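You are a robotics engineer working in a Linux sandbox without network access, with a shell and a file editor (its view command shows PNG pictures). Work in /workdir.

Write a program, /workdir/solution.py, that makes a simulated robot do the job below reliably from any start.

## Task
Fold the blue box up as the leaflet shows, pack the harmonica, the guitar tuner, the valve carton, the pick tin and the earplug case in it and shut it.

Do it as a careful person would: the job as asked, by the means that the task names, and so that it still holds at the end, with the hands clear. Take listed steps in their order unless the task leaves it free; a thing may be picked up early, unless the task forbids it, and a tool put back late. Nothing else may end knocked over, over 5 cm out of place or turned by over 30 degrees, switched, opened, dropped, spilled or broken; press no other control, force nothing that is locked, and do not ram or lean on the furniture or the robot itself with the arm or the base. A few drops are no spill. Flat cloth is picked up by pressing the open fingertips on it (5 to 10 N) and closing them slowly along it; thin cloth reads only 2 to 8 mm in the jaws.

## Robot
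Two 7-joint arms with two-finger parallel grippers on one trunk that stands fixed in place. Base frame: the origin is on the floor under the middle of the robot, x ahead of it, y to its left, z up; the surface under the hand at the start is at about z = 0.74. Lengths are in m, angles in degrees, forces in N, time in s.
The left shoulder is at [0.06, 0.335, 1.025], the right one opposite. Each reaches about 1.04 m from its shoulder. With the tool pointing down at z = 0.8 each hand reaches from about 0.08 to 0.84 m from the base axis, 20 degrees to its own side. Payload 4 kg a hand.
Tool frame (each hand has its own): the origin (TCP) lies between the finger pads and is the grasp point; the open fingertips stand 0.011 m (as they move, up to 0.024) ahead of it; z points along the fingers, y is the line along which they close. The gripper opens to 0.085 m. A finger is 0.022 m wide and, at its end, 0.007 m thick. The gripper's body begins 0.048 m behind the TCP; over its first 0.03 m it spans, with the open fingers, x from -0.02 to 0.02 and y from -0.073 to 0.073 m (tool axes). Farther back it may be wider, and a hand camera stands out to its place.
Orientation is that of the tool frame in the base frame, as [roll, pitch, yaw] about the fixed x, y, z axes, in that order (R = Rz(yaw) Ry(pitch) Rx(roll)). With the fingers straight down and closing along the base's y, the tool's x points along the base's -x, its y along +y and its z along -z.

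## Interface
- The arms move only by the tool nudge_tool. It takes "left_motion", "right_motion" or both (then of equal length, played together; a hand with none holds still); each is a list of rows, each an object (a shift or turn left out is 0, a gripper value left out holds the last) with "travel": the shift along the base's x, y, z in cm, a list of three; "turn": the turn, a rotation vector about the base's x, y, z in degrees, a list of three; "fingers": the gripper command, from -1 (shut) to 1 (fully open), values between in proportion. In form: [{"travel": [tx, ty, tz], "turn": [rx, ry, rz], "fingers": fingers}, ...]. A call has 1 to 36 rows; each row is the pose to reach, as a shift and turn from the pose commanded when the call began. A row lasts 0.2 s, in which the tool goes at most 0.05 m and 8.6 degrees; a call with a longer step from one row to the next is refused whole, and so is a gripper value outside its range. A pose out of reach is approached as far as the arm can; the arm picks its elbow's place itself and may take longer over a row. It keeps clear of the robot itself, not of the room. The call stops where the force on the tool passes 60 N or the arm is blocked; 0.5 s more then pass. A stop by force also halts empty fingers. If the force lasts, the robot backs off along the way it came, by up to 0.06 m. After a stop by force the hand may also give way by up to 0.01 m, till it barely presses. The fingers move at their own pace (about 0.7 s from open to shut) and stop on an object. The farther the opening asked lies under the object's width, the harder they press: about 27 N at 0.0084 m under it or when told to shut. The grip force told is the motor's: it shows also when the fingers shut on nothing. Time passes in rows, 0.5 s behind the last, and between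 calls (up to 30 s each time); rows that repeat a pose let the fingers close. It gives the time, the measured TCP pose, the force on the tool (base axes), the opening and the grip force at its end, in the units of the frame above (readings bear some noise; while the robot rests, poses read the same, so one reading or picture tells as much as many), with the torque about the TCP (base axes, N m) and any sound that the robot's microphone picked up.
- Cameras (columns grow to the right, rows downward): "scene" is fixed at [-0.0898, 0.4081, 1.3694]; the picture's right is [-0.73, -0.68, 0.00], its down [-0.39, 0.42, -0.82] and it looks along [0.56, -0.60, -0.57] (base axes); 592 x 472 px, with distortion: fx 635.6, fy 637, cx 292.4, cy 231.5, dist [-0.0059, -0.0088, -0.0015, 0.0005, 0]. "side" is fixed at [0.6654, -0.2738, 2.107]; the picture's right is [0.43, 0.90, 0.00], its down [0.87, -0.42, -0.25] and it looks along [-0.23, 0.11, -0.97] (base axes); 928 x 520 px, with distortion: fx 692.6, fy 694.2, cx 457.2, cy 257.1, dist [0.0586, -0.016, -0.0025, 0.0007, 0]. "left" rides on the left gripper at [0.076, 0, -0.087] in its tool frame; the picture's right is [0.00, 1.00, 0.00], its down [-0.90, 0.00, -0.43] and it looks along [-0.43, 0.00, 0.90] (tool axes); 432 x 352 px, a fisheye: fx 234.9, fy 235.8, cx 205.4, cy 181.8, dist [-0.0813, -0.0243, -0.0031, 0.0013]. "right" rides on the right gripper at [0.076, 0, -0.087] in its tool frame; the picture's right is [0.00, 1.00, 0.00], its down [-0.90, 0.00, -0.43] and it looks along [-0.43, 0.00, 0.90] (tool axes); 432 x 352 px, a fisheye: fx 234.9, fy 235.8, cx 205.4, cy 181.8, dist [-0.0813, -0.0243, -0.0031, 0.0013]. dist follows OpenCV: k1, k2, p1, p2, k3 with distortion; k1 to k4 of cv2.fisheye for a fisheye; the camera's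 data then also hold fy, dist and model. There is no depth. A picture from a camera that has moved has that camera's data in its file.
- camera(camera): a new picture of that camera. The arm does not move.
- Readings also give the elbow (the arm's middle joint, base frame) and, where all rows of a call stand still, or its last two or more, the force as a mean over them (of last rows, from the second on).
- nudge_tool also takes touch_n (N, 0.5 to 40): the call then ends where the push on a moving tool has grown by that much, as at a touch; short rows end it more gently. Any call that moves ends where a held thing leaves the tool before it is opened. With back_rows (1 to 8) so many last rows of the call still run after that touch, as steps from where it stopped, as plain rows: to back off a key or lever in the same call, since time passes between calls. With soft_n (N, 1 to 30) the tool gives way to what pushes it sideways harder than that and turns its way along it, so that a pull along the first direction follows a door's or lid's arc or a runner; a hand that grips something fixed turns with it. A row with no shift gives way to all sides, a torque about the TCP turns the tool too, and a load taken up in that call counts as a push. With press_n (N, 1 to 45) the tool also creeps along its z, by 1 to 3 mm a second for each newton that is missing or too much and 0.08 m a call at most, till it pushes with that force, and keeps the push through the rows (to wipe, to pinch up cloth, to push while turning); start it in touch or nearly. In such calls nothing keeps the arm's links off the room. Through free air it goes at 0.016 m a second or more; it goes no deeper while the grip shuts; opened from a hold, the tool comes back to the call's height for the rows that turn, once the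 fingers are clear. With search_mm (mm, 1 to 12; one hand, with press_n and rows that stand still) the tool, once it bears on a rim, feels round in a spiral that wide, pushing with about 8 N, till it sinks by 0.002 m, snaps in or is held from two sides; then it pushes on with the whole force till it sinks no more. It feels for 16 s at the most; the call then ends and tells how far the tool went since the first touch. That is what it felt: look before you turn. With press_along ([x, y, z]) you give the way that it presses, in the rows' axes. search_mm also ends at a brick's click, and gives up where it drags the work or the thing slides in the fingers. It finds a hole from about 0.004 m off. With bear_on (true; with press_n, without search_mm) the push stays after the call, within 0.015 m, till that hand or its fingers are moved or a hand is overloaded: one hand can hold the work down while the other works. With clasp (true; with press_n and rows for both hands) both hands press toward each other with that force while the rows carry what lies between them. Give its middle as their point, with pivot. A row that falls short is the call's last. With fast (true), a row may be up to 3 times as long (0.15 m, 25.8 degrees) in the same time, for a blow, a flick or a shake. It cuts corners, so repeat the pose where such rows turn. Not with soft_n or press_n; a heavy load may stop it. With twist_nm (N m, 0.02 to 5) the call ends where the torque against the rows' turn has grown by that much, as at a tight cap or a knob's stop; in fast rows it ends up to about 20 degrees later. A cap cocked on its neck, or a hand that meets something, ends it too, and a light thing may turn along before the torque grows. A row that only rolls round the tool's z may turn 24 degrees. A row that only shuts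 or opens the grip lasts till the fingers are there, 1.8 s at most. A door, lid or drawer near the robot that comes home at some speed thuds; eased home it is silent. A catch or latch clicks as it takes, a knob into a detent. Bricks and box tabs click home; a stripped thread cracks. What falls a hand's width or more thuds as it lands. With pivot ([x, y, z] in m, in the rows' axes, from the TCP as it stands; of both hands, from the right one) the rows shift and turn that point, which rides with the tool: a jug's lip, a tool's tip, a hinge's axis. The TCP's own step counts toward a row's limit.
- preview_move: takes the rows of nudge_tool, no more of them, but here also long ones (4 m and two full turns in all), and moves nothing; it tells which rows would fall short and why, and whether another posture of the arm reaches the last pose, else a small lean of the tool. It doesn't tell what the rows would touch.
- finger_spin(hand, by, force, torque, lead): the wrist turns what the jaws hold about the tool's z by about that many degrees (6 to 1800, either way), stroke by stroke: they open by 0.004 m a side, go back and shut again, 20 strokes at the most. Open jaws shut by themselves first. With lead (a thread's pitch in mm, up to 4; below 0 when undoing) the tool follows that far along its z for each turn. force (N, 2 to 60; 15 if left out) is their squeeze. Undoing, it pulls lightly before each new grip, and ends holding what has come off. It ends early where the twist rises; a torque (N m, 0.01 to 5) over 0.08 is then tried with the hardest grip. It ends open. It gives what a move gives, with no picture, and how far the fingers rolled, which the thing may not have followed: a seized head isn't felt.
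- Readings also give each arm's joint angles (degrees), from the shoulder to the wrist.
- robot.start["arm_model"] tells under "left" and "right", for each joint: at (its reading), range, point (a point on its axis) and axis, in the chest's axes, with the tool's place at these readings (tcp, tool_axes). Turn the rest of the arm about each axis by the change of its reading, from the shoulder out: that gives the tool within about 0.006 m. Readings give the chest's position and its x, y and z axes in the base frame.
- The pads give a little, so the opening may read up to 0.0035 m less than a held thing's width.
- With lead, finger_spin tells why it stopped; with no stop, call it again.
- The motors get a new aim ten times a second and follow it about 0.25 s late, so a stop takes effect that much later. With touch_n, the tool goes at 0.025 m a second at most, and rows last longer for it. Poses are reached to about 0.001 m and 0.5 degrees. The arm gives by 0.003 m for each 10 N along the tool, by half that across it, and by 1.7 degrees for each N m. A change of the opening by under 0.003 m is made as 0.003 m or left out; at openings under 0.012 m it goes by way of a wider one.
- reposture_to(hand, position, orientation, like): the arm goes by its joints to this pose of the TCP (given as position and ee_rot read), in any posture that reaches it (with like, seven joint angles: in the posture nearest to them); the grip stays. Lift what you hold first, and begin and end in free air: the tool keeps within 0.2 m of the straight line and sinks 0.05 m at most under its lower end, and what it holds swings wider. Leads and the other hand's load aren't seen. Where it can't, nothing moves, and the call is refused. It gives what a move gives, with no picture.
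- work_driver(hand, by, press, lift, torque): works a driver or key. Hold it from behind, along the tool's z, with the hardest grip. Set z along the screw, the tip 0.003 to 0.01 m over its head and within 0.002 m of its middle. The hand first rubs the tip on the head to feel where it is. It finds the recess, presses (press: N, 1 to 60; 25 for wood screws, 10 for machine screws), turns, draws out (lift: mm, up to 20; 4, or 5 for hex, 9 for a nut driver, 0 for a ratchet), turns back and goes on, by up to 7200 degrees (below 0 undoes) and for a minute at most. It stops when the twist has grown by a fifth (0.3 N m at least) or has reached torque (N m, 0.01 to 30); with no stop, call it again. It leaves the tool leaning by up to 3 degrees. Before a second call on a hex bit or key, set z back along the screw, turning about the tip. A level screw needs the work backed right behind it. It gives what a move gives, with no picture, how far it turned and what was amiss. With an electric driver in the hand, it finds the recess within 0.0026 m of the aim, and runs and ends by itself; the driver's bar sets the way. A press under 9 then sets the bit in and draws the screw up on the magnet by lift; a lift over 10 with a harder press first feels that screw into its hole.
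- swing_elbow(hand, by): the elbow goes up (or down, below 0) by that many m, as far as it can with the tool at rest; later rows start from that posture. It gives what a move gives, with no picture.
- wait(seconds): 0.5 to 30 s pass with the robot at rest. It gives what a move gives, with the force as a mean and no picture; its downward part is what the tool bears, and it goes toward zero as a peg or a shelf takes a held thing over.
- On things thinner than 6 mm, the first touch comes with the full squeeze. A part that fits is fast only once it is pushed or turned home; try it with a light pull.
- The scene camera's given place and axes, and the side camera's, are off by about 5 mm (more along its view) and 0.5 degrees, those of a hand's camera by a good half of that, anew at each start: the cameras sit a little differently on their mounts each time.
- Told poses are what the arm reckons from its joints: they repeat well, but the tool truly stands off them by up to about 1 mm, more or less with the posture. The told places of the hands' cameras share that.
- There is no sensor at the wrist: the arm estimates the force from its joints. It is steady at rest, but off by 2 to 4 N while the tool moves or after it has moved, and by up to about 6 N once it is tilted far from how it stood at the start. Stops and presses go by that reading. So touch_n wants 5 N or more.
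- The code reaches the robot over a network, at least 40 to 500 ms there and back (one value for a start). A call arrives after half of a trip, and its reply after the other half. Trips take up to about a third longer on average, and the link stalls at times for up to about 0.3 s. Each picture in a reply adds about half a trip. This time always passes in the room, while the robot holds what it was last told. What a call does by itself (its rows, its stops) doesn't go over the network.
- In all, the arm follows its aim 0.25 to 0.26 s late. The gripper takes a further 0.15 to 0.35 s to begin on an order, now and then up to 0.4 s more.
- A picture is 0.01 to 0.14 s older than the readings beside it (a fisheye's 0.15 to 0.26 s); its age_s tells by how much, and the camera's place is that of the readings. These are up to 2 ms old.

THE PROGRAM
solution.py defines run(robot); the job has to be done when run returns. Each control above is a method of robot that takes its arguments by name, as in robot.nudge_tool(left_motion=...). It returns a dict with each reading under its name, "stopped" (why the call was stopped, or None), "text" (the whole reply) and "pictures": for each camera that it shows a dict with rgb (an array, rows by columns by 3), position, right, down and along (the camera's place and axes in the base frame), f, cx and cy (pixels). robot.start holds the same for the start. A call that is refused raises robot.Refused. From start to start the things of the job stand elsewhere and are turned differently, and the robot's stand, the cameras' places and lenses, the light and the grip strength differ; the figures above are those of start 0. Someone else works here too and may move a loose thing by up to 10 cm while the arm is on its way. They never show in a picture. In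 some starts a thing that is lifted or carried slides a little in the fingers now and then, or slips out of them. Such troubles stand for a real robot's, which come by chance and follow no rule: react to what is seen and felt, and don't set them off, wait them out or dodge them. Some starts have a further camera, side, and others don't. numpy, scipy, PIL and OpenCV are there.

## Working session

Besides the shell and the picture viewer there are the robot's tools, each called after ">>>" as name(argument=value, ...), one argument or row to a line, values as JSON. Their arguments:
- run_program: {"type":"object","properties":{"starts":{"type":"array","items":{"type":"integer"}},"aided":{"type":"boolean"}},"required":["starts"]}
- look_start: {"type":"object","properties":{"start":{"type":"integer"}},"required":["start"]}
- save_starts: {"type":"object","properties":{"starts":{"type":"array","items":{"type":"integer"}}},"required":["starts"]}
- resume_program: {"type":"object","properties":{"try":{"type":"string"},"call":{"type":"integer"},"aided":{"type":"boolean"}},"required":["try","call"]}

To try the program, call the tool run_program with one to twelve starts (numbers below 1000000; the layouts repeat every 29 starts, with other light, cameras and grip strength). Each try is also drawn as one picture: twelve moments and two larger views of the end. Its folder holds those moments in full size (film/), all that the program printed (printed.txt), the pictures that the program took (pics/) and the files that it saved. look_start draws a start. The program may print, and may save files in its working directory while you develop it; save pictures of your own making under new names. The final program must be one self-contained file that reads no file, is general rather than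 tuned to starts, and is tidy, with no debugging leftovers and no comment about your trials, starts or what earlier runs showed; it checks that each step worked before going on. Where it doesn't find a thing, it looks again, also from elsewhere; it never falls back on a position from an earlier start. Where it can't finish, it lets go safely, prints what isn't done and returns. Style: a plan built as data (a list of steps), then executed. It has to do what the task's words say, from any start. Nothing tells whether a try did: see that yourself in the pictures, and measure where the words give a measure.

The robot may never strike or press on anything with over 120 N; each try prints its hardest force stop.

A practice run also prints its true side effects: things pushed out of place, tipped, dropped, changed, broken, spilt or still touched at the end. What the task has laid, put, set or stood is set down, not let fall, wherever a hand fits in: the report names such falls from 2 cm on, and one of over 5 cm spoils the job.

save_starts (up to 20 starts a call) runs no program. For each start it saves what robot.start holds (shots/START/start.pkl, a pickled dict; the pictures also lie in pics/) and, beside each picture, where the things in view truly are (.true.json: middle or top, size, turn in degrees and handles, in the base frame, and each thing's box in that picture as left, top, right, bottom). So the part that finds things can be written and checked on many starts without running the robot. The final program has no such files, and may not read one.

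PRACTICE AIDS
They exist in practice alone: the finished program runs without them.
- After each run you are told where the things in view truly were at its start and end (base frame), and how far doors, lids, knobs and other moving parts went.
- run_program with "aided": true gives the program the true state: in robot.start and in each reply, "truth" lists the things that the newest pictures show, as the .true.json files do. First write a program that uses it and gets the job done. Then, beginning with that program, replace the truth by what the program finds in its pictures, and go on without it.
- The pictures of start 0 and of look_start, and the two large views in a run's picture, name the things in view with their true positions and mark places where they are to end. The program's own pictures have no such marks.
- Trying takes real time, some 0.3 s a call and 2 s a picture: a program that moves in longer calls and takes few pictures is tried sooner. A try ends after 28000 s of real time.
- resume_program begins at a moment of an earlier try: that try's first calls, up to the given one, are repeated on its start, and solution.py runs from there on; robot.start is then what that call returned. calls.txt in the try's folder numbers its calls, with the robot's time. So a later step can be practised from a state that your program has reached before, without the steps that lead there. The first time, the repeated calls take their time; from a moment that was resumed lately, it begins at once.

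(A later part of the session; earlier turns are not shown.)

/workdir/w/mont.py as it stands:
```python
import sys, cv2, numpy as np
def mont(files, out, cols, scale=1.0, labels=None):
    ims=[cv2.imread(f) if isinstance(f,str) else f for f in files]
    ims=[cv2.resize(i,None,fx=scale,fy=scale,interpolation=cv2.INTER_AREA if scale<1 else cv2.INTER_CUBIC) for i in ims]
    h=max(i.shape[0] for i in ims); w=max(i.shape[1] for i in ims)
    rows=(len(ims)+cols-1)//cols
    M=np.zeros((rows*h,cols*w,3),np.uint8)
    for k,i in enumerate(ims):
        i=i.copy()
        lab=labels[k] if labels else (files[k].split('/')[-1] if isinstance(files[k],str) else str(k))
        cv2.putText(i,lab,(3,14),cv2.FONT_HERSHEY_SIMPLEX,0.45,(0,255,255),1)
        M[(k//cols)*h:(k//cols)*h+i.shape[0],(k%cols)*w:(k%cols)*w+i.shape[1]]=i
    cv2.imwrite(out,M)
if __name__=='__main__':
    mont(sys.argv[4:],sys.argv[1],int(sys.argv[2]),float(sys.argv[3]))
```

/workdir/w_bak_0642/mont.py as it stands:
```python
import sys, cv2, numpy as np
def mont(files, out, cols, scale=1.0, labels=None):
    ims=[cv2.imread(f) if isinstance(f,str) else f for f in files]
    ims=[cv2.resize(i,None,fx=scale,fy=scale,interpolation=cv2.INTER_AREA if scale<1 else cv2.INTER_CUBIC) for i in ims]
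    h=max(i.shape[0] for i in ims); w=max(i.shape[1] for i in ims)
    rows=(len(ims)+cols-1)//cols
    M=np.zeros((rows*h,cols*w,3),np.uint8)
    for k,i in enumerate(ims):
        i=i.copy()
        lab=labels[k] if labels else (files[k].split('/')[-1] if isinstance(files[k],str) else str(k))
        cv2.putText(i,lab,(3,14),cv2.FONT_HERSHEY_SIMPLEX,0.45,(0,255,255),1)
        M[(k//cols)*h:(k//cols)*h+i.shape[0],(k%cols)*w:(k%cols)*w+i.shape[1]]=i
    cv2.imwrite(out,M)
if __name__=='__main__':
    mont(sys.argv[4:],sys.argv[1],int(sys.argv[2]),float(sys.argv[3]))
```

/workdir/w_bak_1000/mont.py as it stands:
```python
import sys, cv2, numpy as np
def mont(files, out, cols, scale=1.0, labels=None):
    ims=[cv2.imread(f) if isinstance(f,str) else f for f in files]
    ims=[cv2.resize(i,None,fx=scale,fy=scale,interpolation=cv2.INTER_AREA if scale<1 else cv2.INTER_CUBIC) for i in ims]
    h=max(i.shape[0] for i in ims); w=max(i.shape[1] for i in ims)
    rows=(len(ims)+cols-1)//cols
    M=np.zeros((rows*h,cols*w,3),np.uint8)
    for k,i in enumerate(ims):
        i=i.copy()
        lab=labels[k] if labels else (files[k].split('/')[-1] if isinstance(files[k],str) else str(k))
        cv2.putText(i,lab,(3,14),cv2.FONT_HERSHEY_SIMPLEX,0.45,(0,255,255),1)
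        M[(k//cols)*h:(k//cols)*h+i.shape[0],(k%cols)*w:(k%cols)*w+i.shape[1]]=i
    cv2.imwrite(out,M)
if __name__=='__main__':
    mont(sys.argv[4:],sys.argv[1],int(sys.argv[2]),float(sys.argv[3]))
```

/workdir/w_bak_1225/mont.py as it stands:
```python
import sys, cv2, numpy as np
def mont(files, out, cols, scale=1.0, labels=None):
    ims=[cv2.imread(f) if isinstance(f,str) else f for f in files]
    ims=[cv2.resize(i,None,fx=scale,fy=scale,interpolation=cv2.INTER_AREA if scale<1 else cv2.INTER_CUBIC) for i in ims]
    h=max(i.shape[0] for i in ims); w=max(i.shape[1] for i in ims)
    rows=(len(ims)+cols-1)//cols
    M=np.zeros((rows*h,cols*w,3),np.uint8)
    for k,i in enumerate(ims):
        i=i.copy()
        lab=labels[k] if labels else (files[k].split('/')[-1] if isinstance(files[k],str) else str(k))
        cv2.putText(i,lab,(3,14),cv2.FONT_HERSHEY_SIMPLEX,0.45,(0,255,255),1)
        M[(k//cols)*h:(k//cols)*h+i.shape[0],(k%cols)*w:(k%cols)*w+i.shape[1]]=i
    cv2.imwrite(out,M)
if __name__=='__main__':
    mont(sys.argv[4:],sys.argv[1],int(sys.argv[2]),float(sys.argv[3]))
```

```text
truly, parts that move: blue box right side turns from 90 (shut) to 0 (open) degrees: 0 at the start, 0 to 146.7 on the way, 89.6 at the end; blue box right front ear turns from 90 (shut) to 0 (open) degrees: -0 at the start, -27.9 to 147.8 on the way, 89.6 at the end; blue box front wall turns from 90 (shut) to 0 (open) degrees: -0 at the start, -0.2 to 90.5 on the way, 89.5 at the end; blue box wall top turns from 90 (shut) to 0 (open) degrees: -0 at the start, -0 to 95 on the way, 89.8 at the end; blue box right back ear turns from 90 (shut) to 0 (open) degrees: 0 at the start, -27.9 to 146.8 on the way, 89.5 at the end; blue box inner wall turns from 90 (shut) to 0 (open) degrees: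 -0 at the start, -0 to 154 on the way, 90.6 at the end; blue box back wall turns from 90 (shut) to 0 (open) degrees: -0 at the start, -0.4 to 90.4 on the way, 87.7 at the end; blue box left side turns from 90 (shut) to 0 (open) degrees: 0 at the start, 0 to 145.8 on the way, 89.6 at the end
The box is folded, packed and shut.

start 221: the program ran to its end; ended at 1340 s after 511 calls; force stops 0; side effects: none; picture: runs/083_start221/film.png
truly, at the start (base frame, m): blue box middle [0.597, -0.159, 0.741], turned -174.0 degrees; harmonica middle [0.409, 0.067, 0.749], turned -107.0 degrees; blue box inside top [0.598, -0.161, 0.743], turned -174.0 degrees; guitar tuner middle [0.695, 0.081, 0.748], turned -40.0 degrees; valve carton middle [0.571, 0.193, 0.752], turned 35.0 degrees; pick tin middle [0.498, 0.092, 0.749], turned 106.0 degrees; earplug case middle [0.464, 0.256, 0.749], turned 116.0 degrees; blue box right side middle [0.475, -0.171, 0.741], turned to 0.0 degrees (shut 90.0, open 0.0); blue box right back ear middle [0.486, -0.278, 0.741], turned to 0.0 degrees (shut 90.0, open 0.0); blue box back wall middle [0.608, -0.267, 0.741], turned to -0.0 degrees (shut 90.0, open 0.0); blue box right front ear middle [0.465, -0.064, 0.741], turned to -0.0 degrees (shut 90.0, open 0.0); blue box front wall middle [0.587, -0.052, 0.741], turned to -0.0 degrees (shut 90.0, open 0.0); blue box wall top middle [0.584, -0.022, 0.741], turned to -0.0 degrees (shut 90.0, open 0.0); blue box right lid wing middle [0.507, -0.384, 0.741], turned to 0.0 degrees (shut 90.0, open 0.0); blue box lid middle [0.618, -0.37, 0.741], turned to 0.0 degrees (shut 90.0, open 0.0); blue box inner wall middle [0.581, 0.007, 0.741], turned to -0.0 degrees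 (shut 90.0, open 0.0)
truly, at the end (base frame, m): blue box middle [0.498, -0.181, 0.741], turned -178.0 degrees; harmonica middle [0.495, -0.23, 0.752], turned 2.0 degrees; blue box inside top [0.498, -0.182, 0.743], turned -178.0 degrees; guitar tuner middle [0.522, -0.161, 0.751], turned -89.0 degrees; valve carton middle [0.474, -0.164, 0.755], turned -88.0 degrees; pick tin middle [0.438, -0.179, 0.752], turned 92.0 degrees; earplug case middle [0.558, -0.176, 0.752], turned 92.0 degrees; blue box wall top middle [0.496, -0.102, 0.795], turned to 90.4 degrees (shut 90.0, open 0.0); blue box front wall middle [0.495, -0.099, 0.768], turned to 89.5 degrees (shut 90.0, open 0.0); blue box inner wall middle [0.496, -0.105, 0.768], turned to 90.1 degrees (shut 90.0, open 0.0); blue box lid middle [0.498, -0.188, 0.793], turned to 93.3 degrees (shut 90.0, open 0.0); blue box lid flap middle [0.496, -0.11, 0.77], turned to 85.1 degrees (shut 90.0, open 0.0); blue box right front ear middle [0.428, -0.104, 0.768], turned to 89.6 degrees (shut 90.0, open 0.0); blue box left front ear middle [0.563, -0.1, 0.768], turned to 89.6 degrees (shut 90.0, open 0.0); blue box back wall middle [0.5, -0.263, 0.768], turned to 87.7 degrees (shut 90.0, open 0.0); blue box right back ear middle [0.433, -0.261, 0.768], turned to 89.5 degrees (shut 90.0, open 0.0)
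truly, parts that move: blue box right side turns from 90 (shut) to 0 (open) degrees: 0 at the start, 0 to 145 on the way, 89.5 at the end; blue box right back ear turns from 90 (shut) to 0 (open) degrees: 0 at the start, -24.5 to 148.6 on the way, 89.5 at the end; blue box back wall turns from 90 (shut) to 0 (open) degrees: -0 at the start, -0.3 to 90.4 on the way, 87.7 at the end; blue box right front ear turns from 90 (shut) to 0 (open) degrees: -0 at the start, -24.5 to 147.7 on the way, 89.6 at the end; blue box front wall turns from 90 (shut) to 0 (open) degrees: -0 at the start, -0.2 to 90.5 on the way, 89.5 at the end; blue box wall top turns from 90 (shut) to 0 (open) degrees: -0 at the start, -0 to 94.7 on the way, 90.4 at the end; blue box right lid wing turns from 90 (shut) to 0 (open) degrees: 0 at the start, 0 to 164.9 on the way, 98.5 at the end; blue box lid turns from 90 (shut) to 0 (open) degrees: 0 at the start, -0.2 to 93.3 on the way, 93.3 at the end
The box is folded, packed and shut.

start 222: the program ran to its end; ended at 1211 s after 513 calls; force stops 0; side effects: none; picture: runs/083_start222/film.png
truly, at the start (base frame, m): blue box middle [0.561, -0.227, 0.741], turned 177.0 degrees; harmonica middle [0.466, 0.181, 0.749], turned 99.0 degrees; blue box inside top [0.561, -0.229, 0.743], turned 177.0 degrees; guitar tuner middle [0.763, 0.099, 0.748], turned 64.0 degrees; valve carton middle [0.596, 0.031, 0.752], turned 146.0 degrees; pick tin middle [0.578, 0.184, 0.749], turned -24.0 degrees; earplug case middle [0.736, 0.009, 0.749], turned -159.0 degrees; blue box right side middle [0.438, -0.222, 0.741], turned to 0.0 degrees (shut 90.0, open 0.0); blue box right front ear middle [0.443, -0.114, 0.741], turned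 to -0.0 degrees (shut 90.0, open 0.0); blue box front wall middle [0.566, -0.119, 0.741], turned to -0.0 degrees (shut 90.0, open 0.0); blue box inner wall middle [0.569, -0.06, 0.741], turned to -0.0 degrees (shut 90.0, open 0.0); blue box right back ear middle [0.434, -0.329, 0.741], turned to 0.0 degrees (shut 90.0, open 0.0); blue box back wall middle [0.557, -0.335, 0.741], turned to -0.0 degrees (shut 90.0, open 0.0); blue box wall top middle [0.567, -0.089, 0.741], turned to -0.0 degrees (shut 90.0, open 0.0); folded orange t-shirt middle [0.563, 0.441, 0.771], turned -89.0 degrees; folded orange t-shirt middle [0.573, 0.445, 0.75], turned -91.0 degrees
truly, at the end (base frame, m): blue box middle [0.51, -0.152, 0.741], turned -177.0 degrees; harmonica middle [0.512, -0.203, 0.752], turned -177.0 degrees; blue box inside top [0.51, -0.154, 0.743], turned -177.0 degrees; guitar tuner middle [0.535, -0.134, 0.751], turned 92.0 degrees; valve carton middle [0.487, -0.136, 0.755], turned 93.0 degrees; pick tin middle [0.452, -0.153, 0.752], turned 92.0 degrees; earplug case middle [0.574, -0.147, 0.752], turned -88.0 degrees; blue box wall top middle [0.506, -0.073, 0.795], turned to 89.6 degrees (shut 90.0, open 0.0); blue box front wall middle [0.506, -0.07, 0.768], turned to 89.5 degrees (shut 90.0, open 0.0); blue box inner wall middle [0.506, -0.077, 0.768], turned to 90.9 degrees (shut 90.0, open 0.0); blue box lid flap middle [0.506, -0.081, 0.77], turned to 85.2 degrees (shut 90.0, open 0.0); blue box lid middle [0.511, -0.159, 0.793], turned to 93.2 degrees (shut 90.0, open 0.0); blue box right front ear middle [0.439, -0.077, 0.768], turned to 89.6 degrees (shut 90.0, open 0.0); blue box left front ear middle [0.573, -0.07, 0.768], turned to 89.6 degrees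 (shut 90.0, open 0.0); blue box back wall middle [0.514, -0.234, 0.768], turned to 87.7 degrees (shut 90.0, open 0.0); blue box right back ear middle [0.447, -0.234, 0.768], turned to 89.5 degrees (shut 90.0, open 0.0)
truly, parts that move: blue box right side turns from 90 (shut) to 0 (open) degrees: 0 at the start, 0 to 146.7 on the way, 89.6 at the end; blue box right front ear turns from 90 (shut) to 0 (open) degrees: -0 at the start, -27.9 to 147.8 on the way, 89.6 at the end; blue box front wall turns from 90 (shut) to 0 (open) degrees: -0 at the start, -0.2 to 90.5 on the way, 89.5 at the end; blue box inner wall turns from 90 (shut) to 0 (open) degrees: -0 at the start, -0 to 154.9 on the way, 90.9 at the end; blue box right back ear turns from 90 (shut) to 0 (open) degrees: 0 at the start, -27.9 to 146.6 on the way, 89.5 at the end; blue box back wall turns from 90 (shut) to 0 (open) degrees: -0 at the start, -0.4 to 90.4 on the way, 87.7 at the end; blue box wall top turns from 90 (shut) to 0 (open) degrees: -0 at the start, -0.1 to 95 on the way, 89.6 at the end; blue box left side turns from 90 (shut) to 0 (open) degrees: 0 at the start, 0 to 145.5 on the way, 89.6 at the end
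The box is folded, packed and shut.

start 223: the program ran to its end; ended at 1262 s after 527 calls; force stops 0; side effects: none; picture: runs/083_start223/film.png
truly, at the start (base frame, m): blue box middle [0.378, -0.122, 0.741], turned -176.0 degrees; harmonica middle [0.367, 0.153, 0.749], turned 164.0 degrees; blue box inside top [0.378, -0.124, 0.743], turned -176.0 degrees; guitar tuner middle [0.503, 0.256, 0.748], turned 122.0 degrees; valve carton middle [0.512, 0.111, 0.752], turned 33.0 degrees; pick tin middle [0.296, 0.363, 0.749], turned 67.0 degrees; earplug case middle [0.305, 0.284, 0.749], turned -142.0 degrees; orange t-shirt middle [0.615, 0.495, 0.778], its own corners (two of the hem, then the upper outer ends) [[0.603, 0.476, 0.745], [0.612, 0.527, 0.746], [0.585, 0.583, 0.745], [0.676, 0.445, 0.745]], the middle of its top edge [0.608, 0.52, 0.813], 18% lying open; blue box left side middle [0.501, -0.114, 0.741], turned to 0.0 degrees (shut 90.0, open 0.0); card tray middle [0.615, 0.505, 0.762], turned -90.0 degrees; folded orange t-shirt middle [0.363, 0.54, 0.771], turned -89.0 degrees; blue box left front ear middle [0.493, -0.007, 0.741], turned to -0.0 degrees (shut 90.0, open 0.0); blue box front wall middle [0.37, -0.014, 0.741], turned to -0.0 degrees (shut 90.0, open 0.0); folded orange t-shirt middle [0.373, 0.545, 0.75], turned -91.0 degrees; blue box wall top middle [0.368, 0.015, 0.741], turned to -0.0 degrees (shut 90.0, open 0.0); blue box inner wall middle [0.366, 0.045, 0.741], turned to -0.0 degrees (shut 90.0, open 0.0)
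truly, at the end (base frame, m): blue box middle [0.357, -0.147, 0.741], turned -165.0 degrees; harmonica middle [0.367, -0.197, 0.752], turned -165.0 degrees; blue box inside top [0.357, -0.149, 0.743], turned -165.0 degrees; guitar tuner middle [0.377, -0.124, 0.751], turned 104.0 degrees; valve carton middle [0.331, -0.135, 0.755], turned -76.0 degrees; pick tin middle [0.296, -0.161, 0.752], turned 105.0 degrees; earplug case middle [0.416, -0.13, 0.752], turned -76.0 degrees; blue box wall top middle [0.336, -0.071, 0.795], turned to 89.9 degrees (shut 90.0, open 0.0); blue box front wall middle [0.336, -0.068, 0.768], turned to 89.5 degrees (shut 90.0, open 0.0); blue box inner wall middle [0.337, -0.074, 0.768], turned to 90.5 degrees (shut 90.0, open 0.0); blue box lid flap middle [0.338, -0.079, 0.77], turned to 85.2 degrees (shut 90.0, open 0.0); blue box lid middle [0.358, -0.154, 0.793], turned to 93.2 degrees (shut 90.0, open 0.0); blue box right front ear middle [0.271, -0.089, 0.768], turned to 89.6 degrees (shut 90.0, open 0.0); blue box left front ear middle [0.402, -0.054, 0.768], turned to 89.6 degrees (shut 90.0, open 0.0); blue box back wall middle [0.378, -0.227, 0.768], turned to 87.7 degrees (shut 90.0, open 0.0); blue box right back ear middle [0.312, -0.24, 0.768], turned to 89.5 degrees (shut 90.0, open 0.0)
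truly, parts that move: blue box left side turns from 90 (shut) to 0 (open) degrees: 0 at the start, 0 to 146.5 on the way, 89.6 at the end; blue box left front ear turns from 90 (shut) to 0 (open) degrees: -0 at the start, -27.9 to 147.5 on the way, 89.6 at the end; blue box front wall turns from 90 (shut) to 0 (open) degrees: -0 at the start, -0.2 to 90.5 on the way, 89.5 at the end; blue box wall top turns from 90 (shut) to 0 (open) degrees: -0 at the start, -0 to 95 on the way, 89.9 at the end; blue box inner wall turns from 90 (shut) to 0 (open) degrees: -0 at the start, -0 to 154.8 on the way, 90.5 at the end; blue box left back ear turns from 90 (shut) to 0 (open) degrees: 0 at the start, -27.9 to 147.3 on the way, 89.5 at the end; blue box back wall turns from 90 (shut) to 0 (open) degrees: -0 at the start, -0.7 to 90.5 on the way, 87.7 at the end; blue box right side turns from 90 (shut) to 0 (open) degrees: 0 at the start, 0 to 146.8 on the way, 89.6 at the end
The box is folded, packed and shut.

start 224: the program ran to its end; ended at 1322 s after 529 calls; force stops 0; side effects: none; picture: runs/083_start224/film.png
truly, at the start (base frame, m): blue box middle [0.458, -0.254, 0.741], turned 163.0 degrees; harmonica middle [0.556, 0.066, 0.749], turned 99.0 degrees; blue box inside top [0.458, -0.256, 0.743], turned 163.0 degrees; guitar tuner middle [0.514, 0.241, 0.748], turned -6.0 degrees; valve carton middle [0.662, 0.128, 0.752], turned -169.0 degrees; pick tin middle [0.361, 0.028, 0.749], turned 97.0 degrees; earplug case middle [0.458, 0.158, 0.749], turned 145.0 degrees; blue box left side middle [0.576, -0.29, 0.741], turned to 0.0 degrees (shut 90.0, open 0.0); blue box left front ear middle [0.607, -0.187, 0.741], turned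 to -0.0 degrees (shut 90.0, open 0.0); blue box front wall middle [0.489, -0.151, 0.741], turned to -0.0 degrees (shut 90.0, open 0.0); blue box wall top middle [0.498, -0.122, 0.741], turned to -0.0 degrees (shut 90.0, open 0.0); blue box inner wall middle [0.506, -0.094, 0.741], turned to -0.0 degrees (shut 90.0, open 0.0); box leaflet middle [0.78, -0.207, 0.873], turned -77.0 degrees; blue box left back ear middle [0.545, -0.393, 0.741], turned to 0.0 degrees (shut 90.0, open 0.0); blue box back wall middle [0.427, -0.358, 0.741], turned to -0.0 degrees (shut 90.0, open 0.0); blue box right side middle [0.34, -0.219, 0.741], turned to 0.0 degrees (shut 90.0, open 0.0)
truly, at the end (base frame, m): blue box middle [0.476, -0.202, 0.741], turned -178.0 degrees; harmonica middle [0.474, -0.252, 0.752], turned -178.0 degrees; guitar tuner middle [0.5, -0.183, 0.751], turned -89.0 degrees; valve carton middle [0.453, -0.184, 0.755], turned 92.0 degrees; pick tin middle [0.414, -0.202, 0.752], turned 92.0 degrees; earplug case middle [0.538, -0.198, 0.752], turned -88.0 degrees; blue box wall top middle [0.473, -0.124, 0.795], turned to 90.0 degrees (shut 90.0, open 0.0); blue box front wall middle [0.473, -0.12, 0.768], turned to 89.5 degrees (shut 90.0, open 0.0); blue box lid middle [0.476, -0.209, 0.793], turned to 93.6 degrees (shut 90.0, open 0.0); blue box inner wall middle [0.473, -0.127, 0.768], turned to 90.5 degrees (shut 90.0, open 0.0); blue box lid flap middle [0.473, -0.131, 0.769], turned to 84.8 degrees (shut 90.0, open 0.0); blue box right front ear middle [0.406, -0.126, 0.768], turned to 89.6 degrees (shut 90.0, open 0.0); blue box left front ear middle [0.54, -0.121, 0.768], turned to 89.6 degrees (shut 90.0, open 0.0); blue box back wall middle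 [0.478, -0.285, 0.768], turned to 87.7 degrees (shut 90.0, open 0.0); blue box right back ear middle [0.411, -0.283, 0.768], turned to 89.5 degrees (shut 90.0, open 0.0); blue box left back ear middle [0.545, -0.278, 0.768], turned to 89.5 degrees (shut 90.0, open 0.0)
truly, parts that move: blue box left side turns from 90 (shut) to 0 (open) degrees: 0 at the start, 0 to 146.6 on the way, 89.6 at the end; blue box left front ear turns from 90 (shut) to 0 (open) degrees: -0 at the start, -27.9 to 146.3 on the way, 89.6 at the end; blue box front wall turns from 90 (shut) to 0 (open) degrees: -0 at the start, -0.2 to 90.5 on the way, 89.5 at the end; blue box wall top turns from 90 (shut) to 0 (open) degrees: -0 at the start, -0 to 95 on the way, 90 at the end; blue box inner wall turns from 90 (shut) to 0 (open) degrees: -0 at the start, -0 to 154.1 on the way, 90.5 at the end; blue box left back ear turns from 90 (shut) to 0 (open) degrees: 0 at the start, -27.9 to 148.8 on the way, 89.5 at the end; blue box back wall turns from 90 (shut) to 0 (open) degrees: -0 at the start, -0.7 to 90.5 on the way, 87.7 at the end; blue box right side turns from 90 (shut) to 0 (open) degrees: 0 at the start, 0 to 145.9 on the way, 89.6 at the end
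roll the inner wall in and lock it: the left hand was stopped: stopped in row 2 (left hand): the held thing left the tool; the commanded pose is now the measured one; the front wall stands at 51 degrees
The box is folded, packed and shut.

start 225: the program ran to its end; ended at 1339 s after 514 calls; force stops 0; side effects: none; picture: runs/083_start225/film.png
truly, at the start (base frame, m): blue box middle [0.453, -0.257, 0.741], turned 175.0 degrees; harmonica middle [0.378, 0.079, 0.749], turned -73.0 degrees; blue box inside top [0.453, -0.259, 0.743], turned 175.0 degrees; guitar tuner middle [0.644, 0.092, 0.748], turned 117.0 degrees; valve carton middle [0.44, 0.073, 0.752], turned 94.0 degrees; pick tin middle [0.54, 0.102, 0.749], turned 133.0 degrees; earplug case middle [0.53, 0.232, 0.749], turned -167.0 degrees; blue box left side middle [0.576, -0.267, 0.741], turned to 0.0 degrees (shut 90.0, open 0.0); blue box front wall middle [0.462, -0.149, 0.741], turned to -0.0 degrees (shut 90.0, open 0.0); folded orange t-shirt middle [0.463, 0.44, 0.771], turned -89.0 degrees; blue box back wall middle [0.444, -0.365, 0.741], turned to -0.0 degrees (shut 90.0, open 0.0); blue box wall top middle [0.465, -0.12, 0.741], turned to -0.0 degrees (shut 90.0, open 0.0); blue box left front ear middle [0.585, -0.16, 0.741], turned to -0.0 degrees (shut 90.0, open 0.0); blue box left back ear middle [0.567, -0.375, 0.741], turned to 0.0 degrees (shut 90.0, open 0.0); blue box right side middle [0.33, -0.247, 0.741], turned to 0.0 degrees (shut 90.0, open 0.0); folded orange t-shirt middle [0.473, 0.445, 0.75], turned -91.0 degrees
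truly, at the end (base frame, m): blue box middle [0.496, -0.174, 0.741], turned 179.0 degrees; harmonica middle [0.494, -0.225, 0.752], turned -1.0 degrees; blue box inside top [0.496, -0.176, 0.743], turned 179.0 degrees; guitar tuner middle [0.521, -0.16, 0.751], turned 88.0 degrees; valve carton middle [0.473, -0.158, 0.755], turned 89.0 degrees; pick tin middle [0.439, -0.172, 0.752], turned 89.0 degrees; earplug case middle [0.56, -0.175, 0.752], turned -91.0 degrees; blue box wall top middle [0.498, -0.096, 0.795], turned to 90.1 degrees (shut 90.0, open 0.0); blue box front wall middle [0.498, -0.092, 0.768], turned to 89.5 degrees (shut 90.0, open 0.0); blue box inner wall middle [0.498, -0.099, 0.768], turned to 90.4 degrees (shut 90.0, open 0.0); blue box lid middle [0.496, -0.181, 0.794], turned to 93.0 degrees (shut 90.0, open 0.0); blue box lid flap middle [0.498, -0.103, 0.771], turned to 85.5 degrees (shut 90.0, open 0.0); blue box right front ear middle [0.431, -0.094, 0.768], turned to 89.6 degrees (shut 90.0, open 0.0); blue box left front ear middle [0.565, -0.097, 0.768], turned to 89.6 degrees (shut 90.0, open 0.0); blue box back wall middle [0.494, -0.257, 0.768], turned to 87.7 degrees (shut 90.0, open 0.0); blue box right back ear middle [0.427, -0.251, 0.768], turned to 89.5 degrees (shut 90.0, open 0.0)
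truly, parts that move: blue box left side turns from 90 (shut) to 0 (open) degrees: 0 at the start, 0 to 146.5 on the way, 89.6 at the end; blue box front wall turns from 90 (shut) to 0 (open) degrees: -0 at the start, -0.2 to 90.5 on the way, 89.5 at the end; blue box back wall turns from 90 (shut) to 0 (open) degrees: -0 at the start, -0.4 to 90.3 on the way, 87.7 at the end; blue box wall top turns from 90 (shut) to 0 (open) degrees: -0 at the start, -0 to 94.9 on the way, 90.1 at the end; blue box left front ear turns from 90 (shut) to 0 (open) degrees: -0 at the start, -27.9 to 146 on the way, 89.6 at the end; blue box left back ear turns from 90 (shut) to 0 (open) degrees: 0 at the start, -27.9 to 148.8 on the way, 89.5 at the end; blue box right side turns from 90 (shut) to 0 (open) degrees: 0 at the start, 0 to 146.5 on the way, 89.6 at the end; blue box inner wall turns from 90 (shut) to 0 (open) degrees: -0 at the start, -0 to 153.7 on the way, 90.4 at the end
The box is folded, packed and shut.

start 226: the program ran to its end; ended at 1387 s after 509 calls; force stops 0; side effects: none; picture: runs/083_start226/film.png
truly, at the start (base frame, m): blue box middle [0.453, -0.158, 0.741], turned 175.0 degrees; harmonica middle [0.322, 0.332, 0.749], turned 81.0 degrees; blue box inside top [0.452, -0.16, 0.743], turned 175.0 degrees; guitar tuner middle [0.58, 0.219, 0.748], turned 155.0 degrees; valve carton middle [0.518, 0.32, 0.752], turned 83.0 degrees; pick tin middle [0.595, 0.106, 0.749], turned -135.0 degrees; earplug case middle [0.503, 0.139, 0.749], turned -108.0 degrees; blue box left side middle [0.575, -0.168, 0.741], turned to 0.0 degrees (shut 90.0, open 0.0); blue box left front ear middle [0.584, -0.061, 0.741], turned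 to -0.0 degrees (shut 90.0, open 0.0); blue box front wall middle [0.461, -0.051, 0.741], turned to -0.0 degrees (shut 90.0, open 0.0); blue box wall top middle [0.464, -0.021, 0.741], turned to -0.0 degrees (shut 90.0, open 0.0); blue box left back ear middle [0.567, -0.276, 0.741], turned to 0.0 degrees (shut 90.0, open 0.0); blue box back wall middle [0.444, -0.266, 0.741], turned to -0.0 degrees (shut 90.0, open 0.0); blue box inner wall middle [0.466, 0.009, 0.741], turned to -0.0 degrees (shut 90.0, open 0.0); blue box right side middle [0.33, -0.149, 0.741], turned to 0.0 degrees (shut 90.0, open 0.0); folded orange t-shirt middle [0.463, 0.59, 0.771], turned -89.0 degrees
truly, at the end (base frame, m): blue box middle [0.474, -0.073, 0.741], turned -176.0 degrees; harmonica middle [0.474, -0.122, 0.752], turned -176.0 degrees; blue box inside top [0.474, -0.075, 0.743], turned -176.0 degrees; guitar tuner middle [0.497, -0.053, 0.751], turned 93.0 degrees; valve carton middle [0.448, -0.056, 0.755], turned 94.0 degrees; pick tin middle [0.412, -0.074, 0.752], turned -87.0 degrees; earplug case middle [0.535, -0.066, 0.752], turned -86.0 degrees; blue box wall top middle [0.469, 0.005, 0.794], turned to 90.8 degrees (shut 90.0, open 0.0); blue box front wall middle [0.469, 0.008, 0.768], turned to 89.5 degrees (shut 90.0, open 0.0); blue box inner wall middle [0.469, 0.002, 0.768], turned to 89.7 degrees (shut 90.0, open 0.0); blue box lid flap middle [0.469, -0.003, 0.772], turned to 85.9 degrees (shut 90.0, open 0.0); blue box lid middle [0.474, -0.08, 0.794], turned to 92.6 degrees (shut 90.0, open 0.0); blue box right front ear middle [0.402, 0.001, 0.768], turned to 89.6 degrees (shut 90.0, open 0.0); blue box left front ear middle [0.536, 0.009, 0.768],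 turned to 89.6 degrees (shut 90.0, open 0.0); blue box back wall middle [0.479, -0.156, 0.768], turned to 87.7 degrees (shut 90.0, open 0.0); blue box left back ear middle [0.546, -0.148, 0.768], turned to 89.5 degrees (shut 90.0, open 0.0)
truly, parts that move: blue box left side turns from 90 (shut) to 0 (open) degrees: 0 at the start, 0 to 145.4 on the way, 89.6 at the end; blue box left front ear turns from 90 (shut) to 0 (open) degrees: -0 at the start, -25.6 to 143.9 on the way, 89.6 at the end; blue box front wall turns from 90 (shut) to 0 (open) degrees: -0 at the start, -0.2 to 90.5 on the way, 89.5 at the end; blue box wall top turns from 90 (shut) to 0 (open) degrees: -0 at the start, -0 to 95 on the way, 90.8 at the end; blue box left back ear turns from 90 (shut) to 0 (open) degrees: 0 at the start, -25.6 to 149.4 on the way, 89.5 at the end; blue box back wall turns from 90 (shut) to 0 (open) degrees: -0 at the start, -0.4 to 90.4 on the way, 87.7 at the end; blue box inner wall turns from 90 (shut) to 0 (open) degrees: -0 at the start, -0 to 152.7 on the way, 89.7 at the end; blue box right side turns from 90 (shut) to 0 (open) degrees: 0 at the start, 0 to 145.7 on the way, 89.6 at the end
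The box is folded, packed and shut.
```

View /workdir/runs/083_start220/film.png

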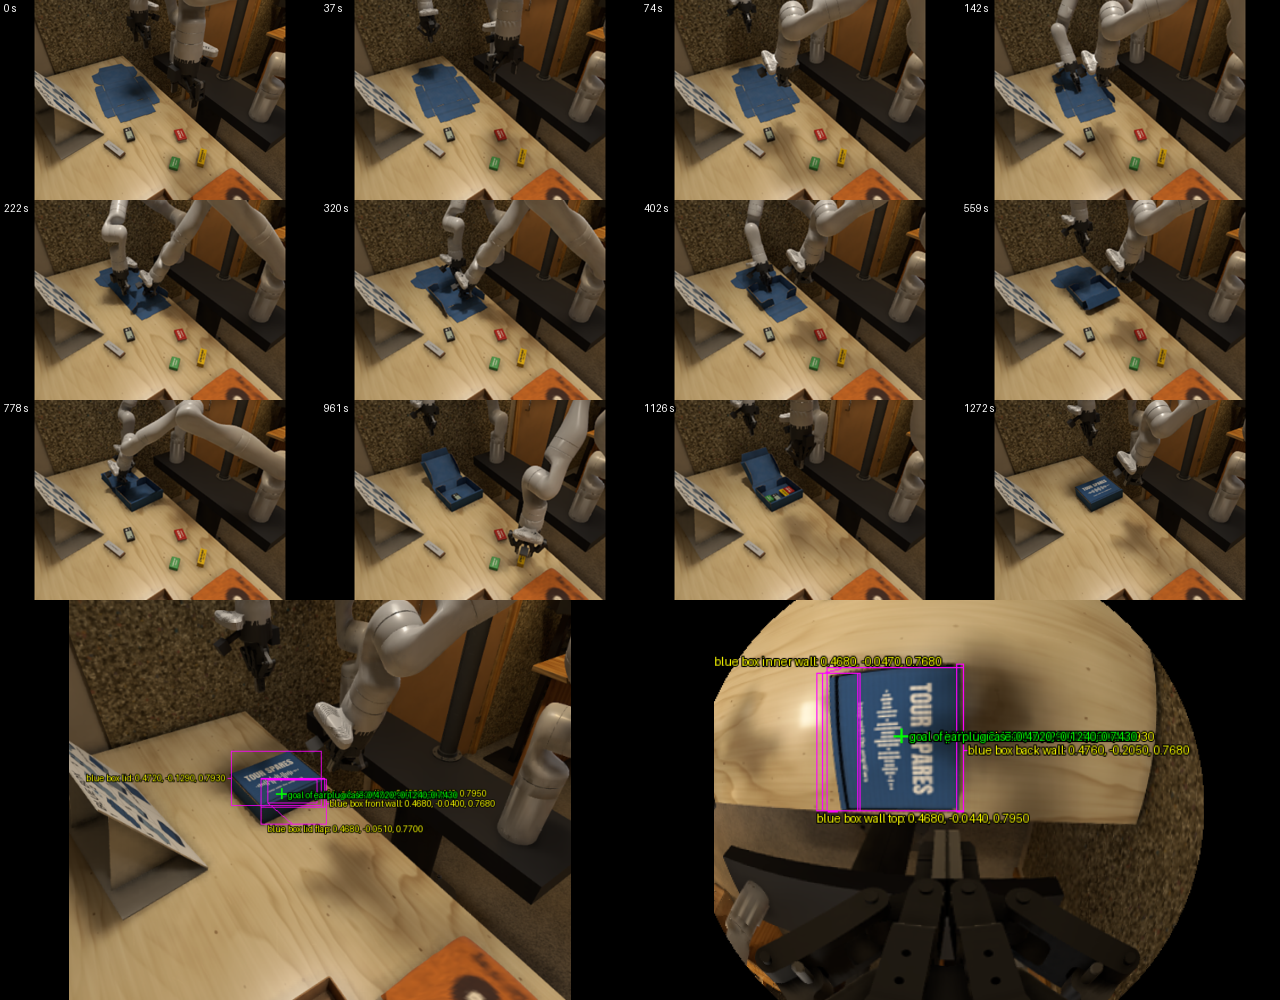

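```bash
cd /workdir/w; ls ../runs/083_start220 ../runs/083_start220/film; for s in $(seq 215 226); do ls ../runs/083_start$s/pics/*_right.png | tail -2 | head -1; done > /tmp/l.txt; python mont.py /tmp/m.png 4 0.85 $(cat /tmp/l.txt)
```

```text
../runs/083_start220:
calls.txt
film
film.png
pics
printed.txt
solution.py

../runs/083_start220/film:
00_0s.png
01_37s.png
02_74s.png
03_142s.png
04_222s.png
05_320s.png
06_402s.png
07_559s.png
08_778s.png
09_961s.png
10_1126s.png
11_1272s.png
```

View /tmp/m.png

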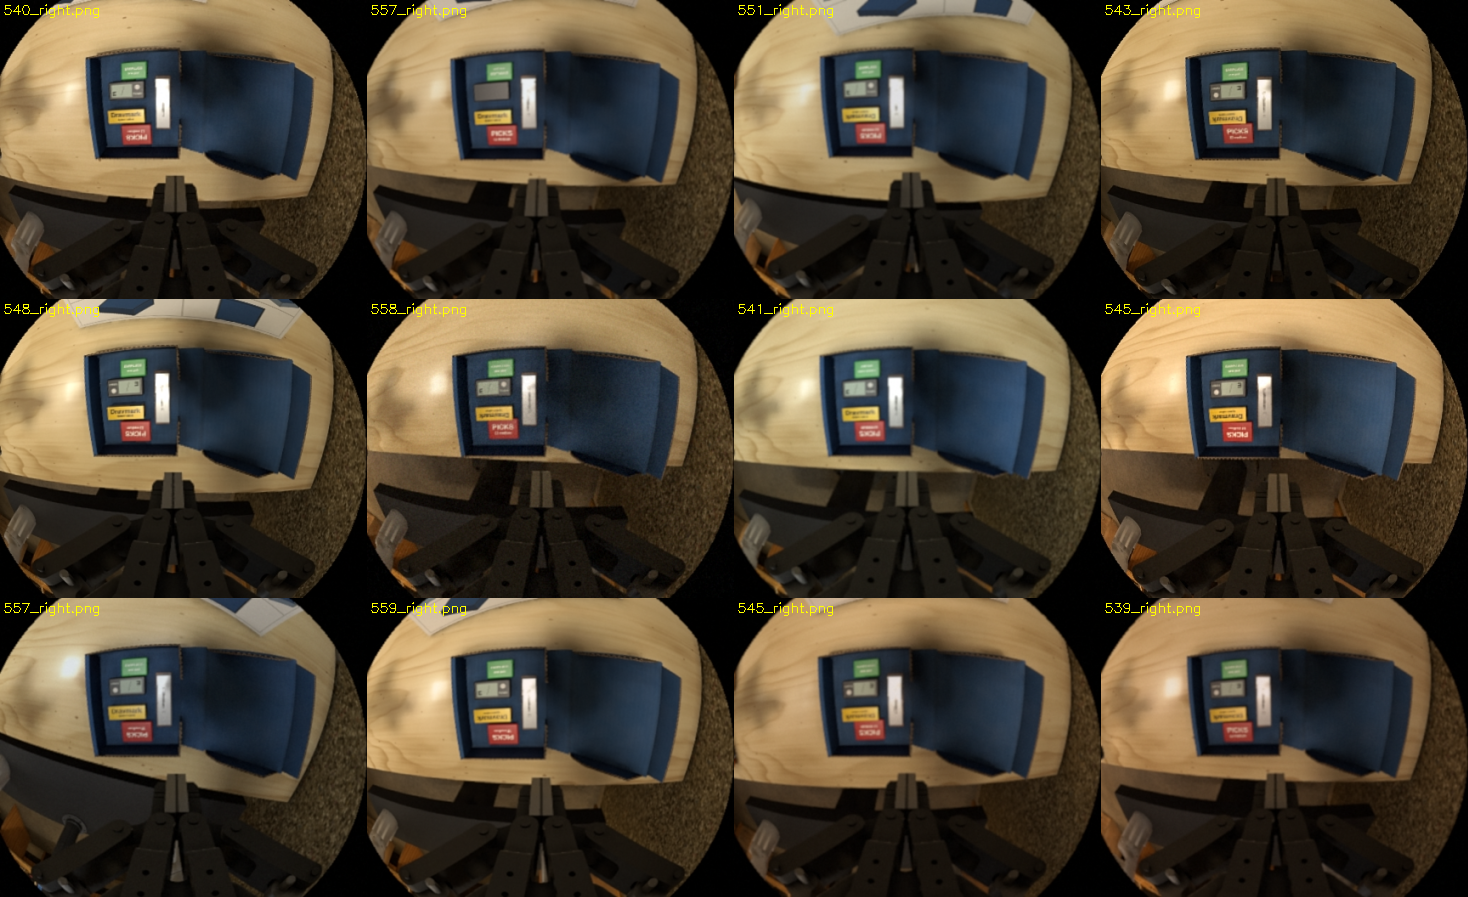

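```bash
cd /workdir/w; python - <<'E'
import cv2,glob,numpy as np
out=[]
for s,k in ((220,-2),(216,-2),(222,-2)):
    r=sorted(glob.glob(f'../runs/083_start{s}/pics/*_right.png'))[k]; l=sorted(glob.glob(f'../runs/083_start{s}/pics/*_left.png'))[k]
    a=cv2.resize(cv2.imread(r)[50:195,90:235],None,fx=3,fy=3,interpolation=cv2.INTER_CUBIC)
    b=cv2.resize(cv2.imread(l)[40:205,160:325],(435,435),interpolation=cv2.INTER_CUBIC)
    out.append(np.vstack([a,b]))
cv2.imwrite('/tmp/m.png',np.hstack(out))
E
ls ../runs/083_start220/pics | grep png | tail -42 | tr '\n' ' '
```

```text
338_left.png 340_right.png 360_left.png 362_right.png 381_left.png 383_right.png 399_left.png 401_right.png 405_left.png 408_left.png 411_left.png 425_left.png 427_right.png 431_left.png 434_left.png 437_left.png 440_left.png 454_left.png 456_right.png 460_left.png 464_left.png 467_left.png 470_left.png 483_left.png 485_right.png 489_left.png 493_left.png 496_left.png 499_left.png 502_left.png 505_left.png 518_left.png 520_right.png 525_left.png 528_left.png 531_left.png 544_left.png 546_right.png 556_left.png 558_right.png 579_left.png 581_right.png 
```

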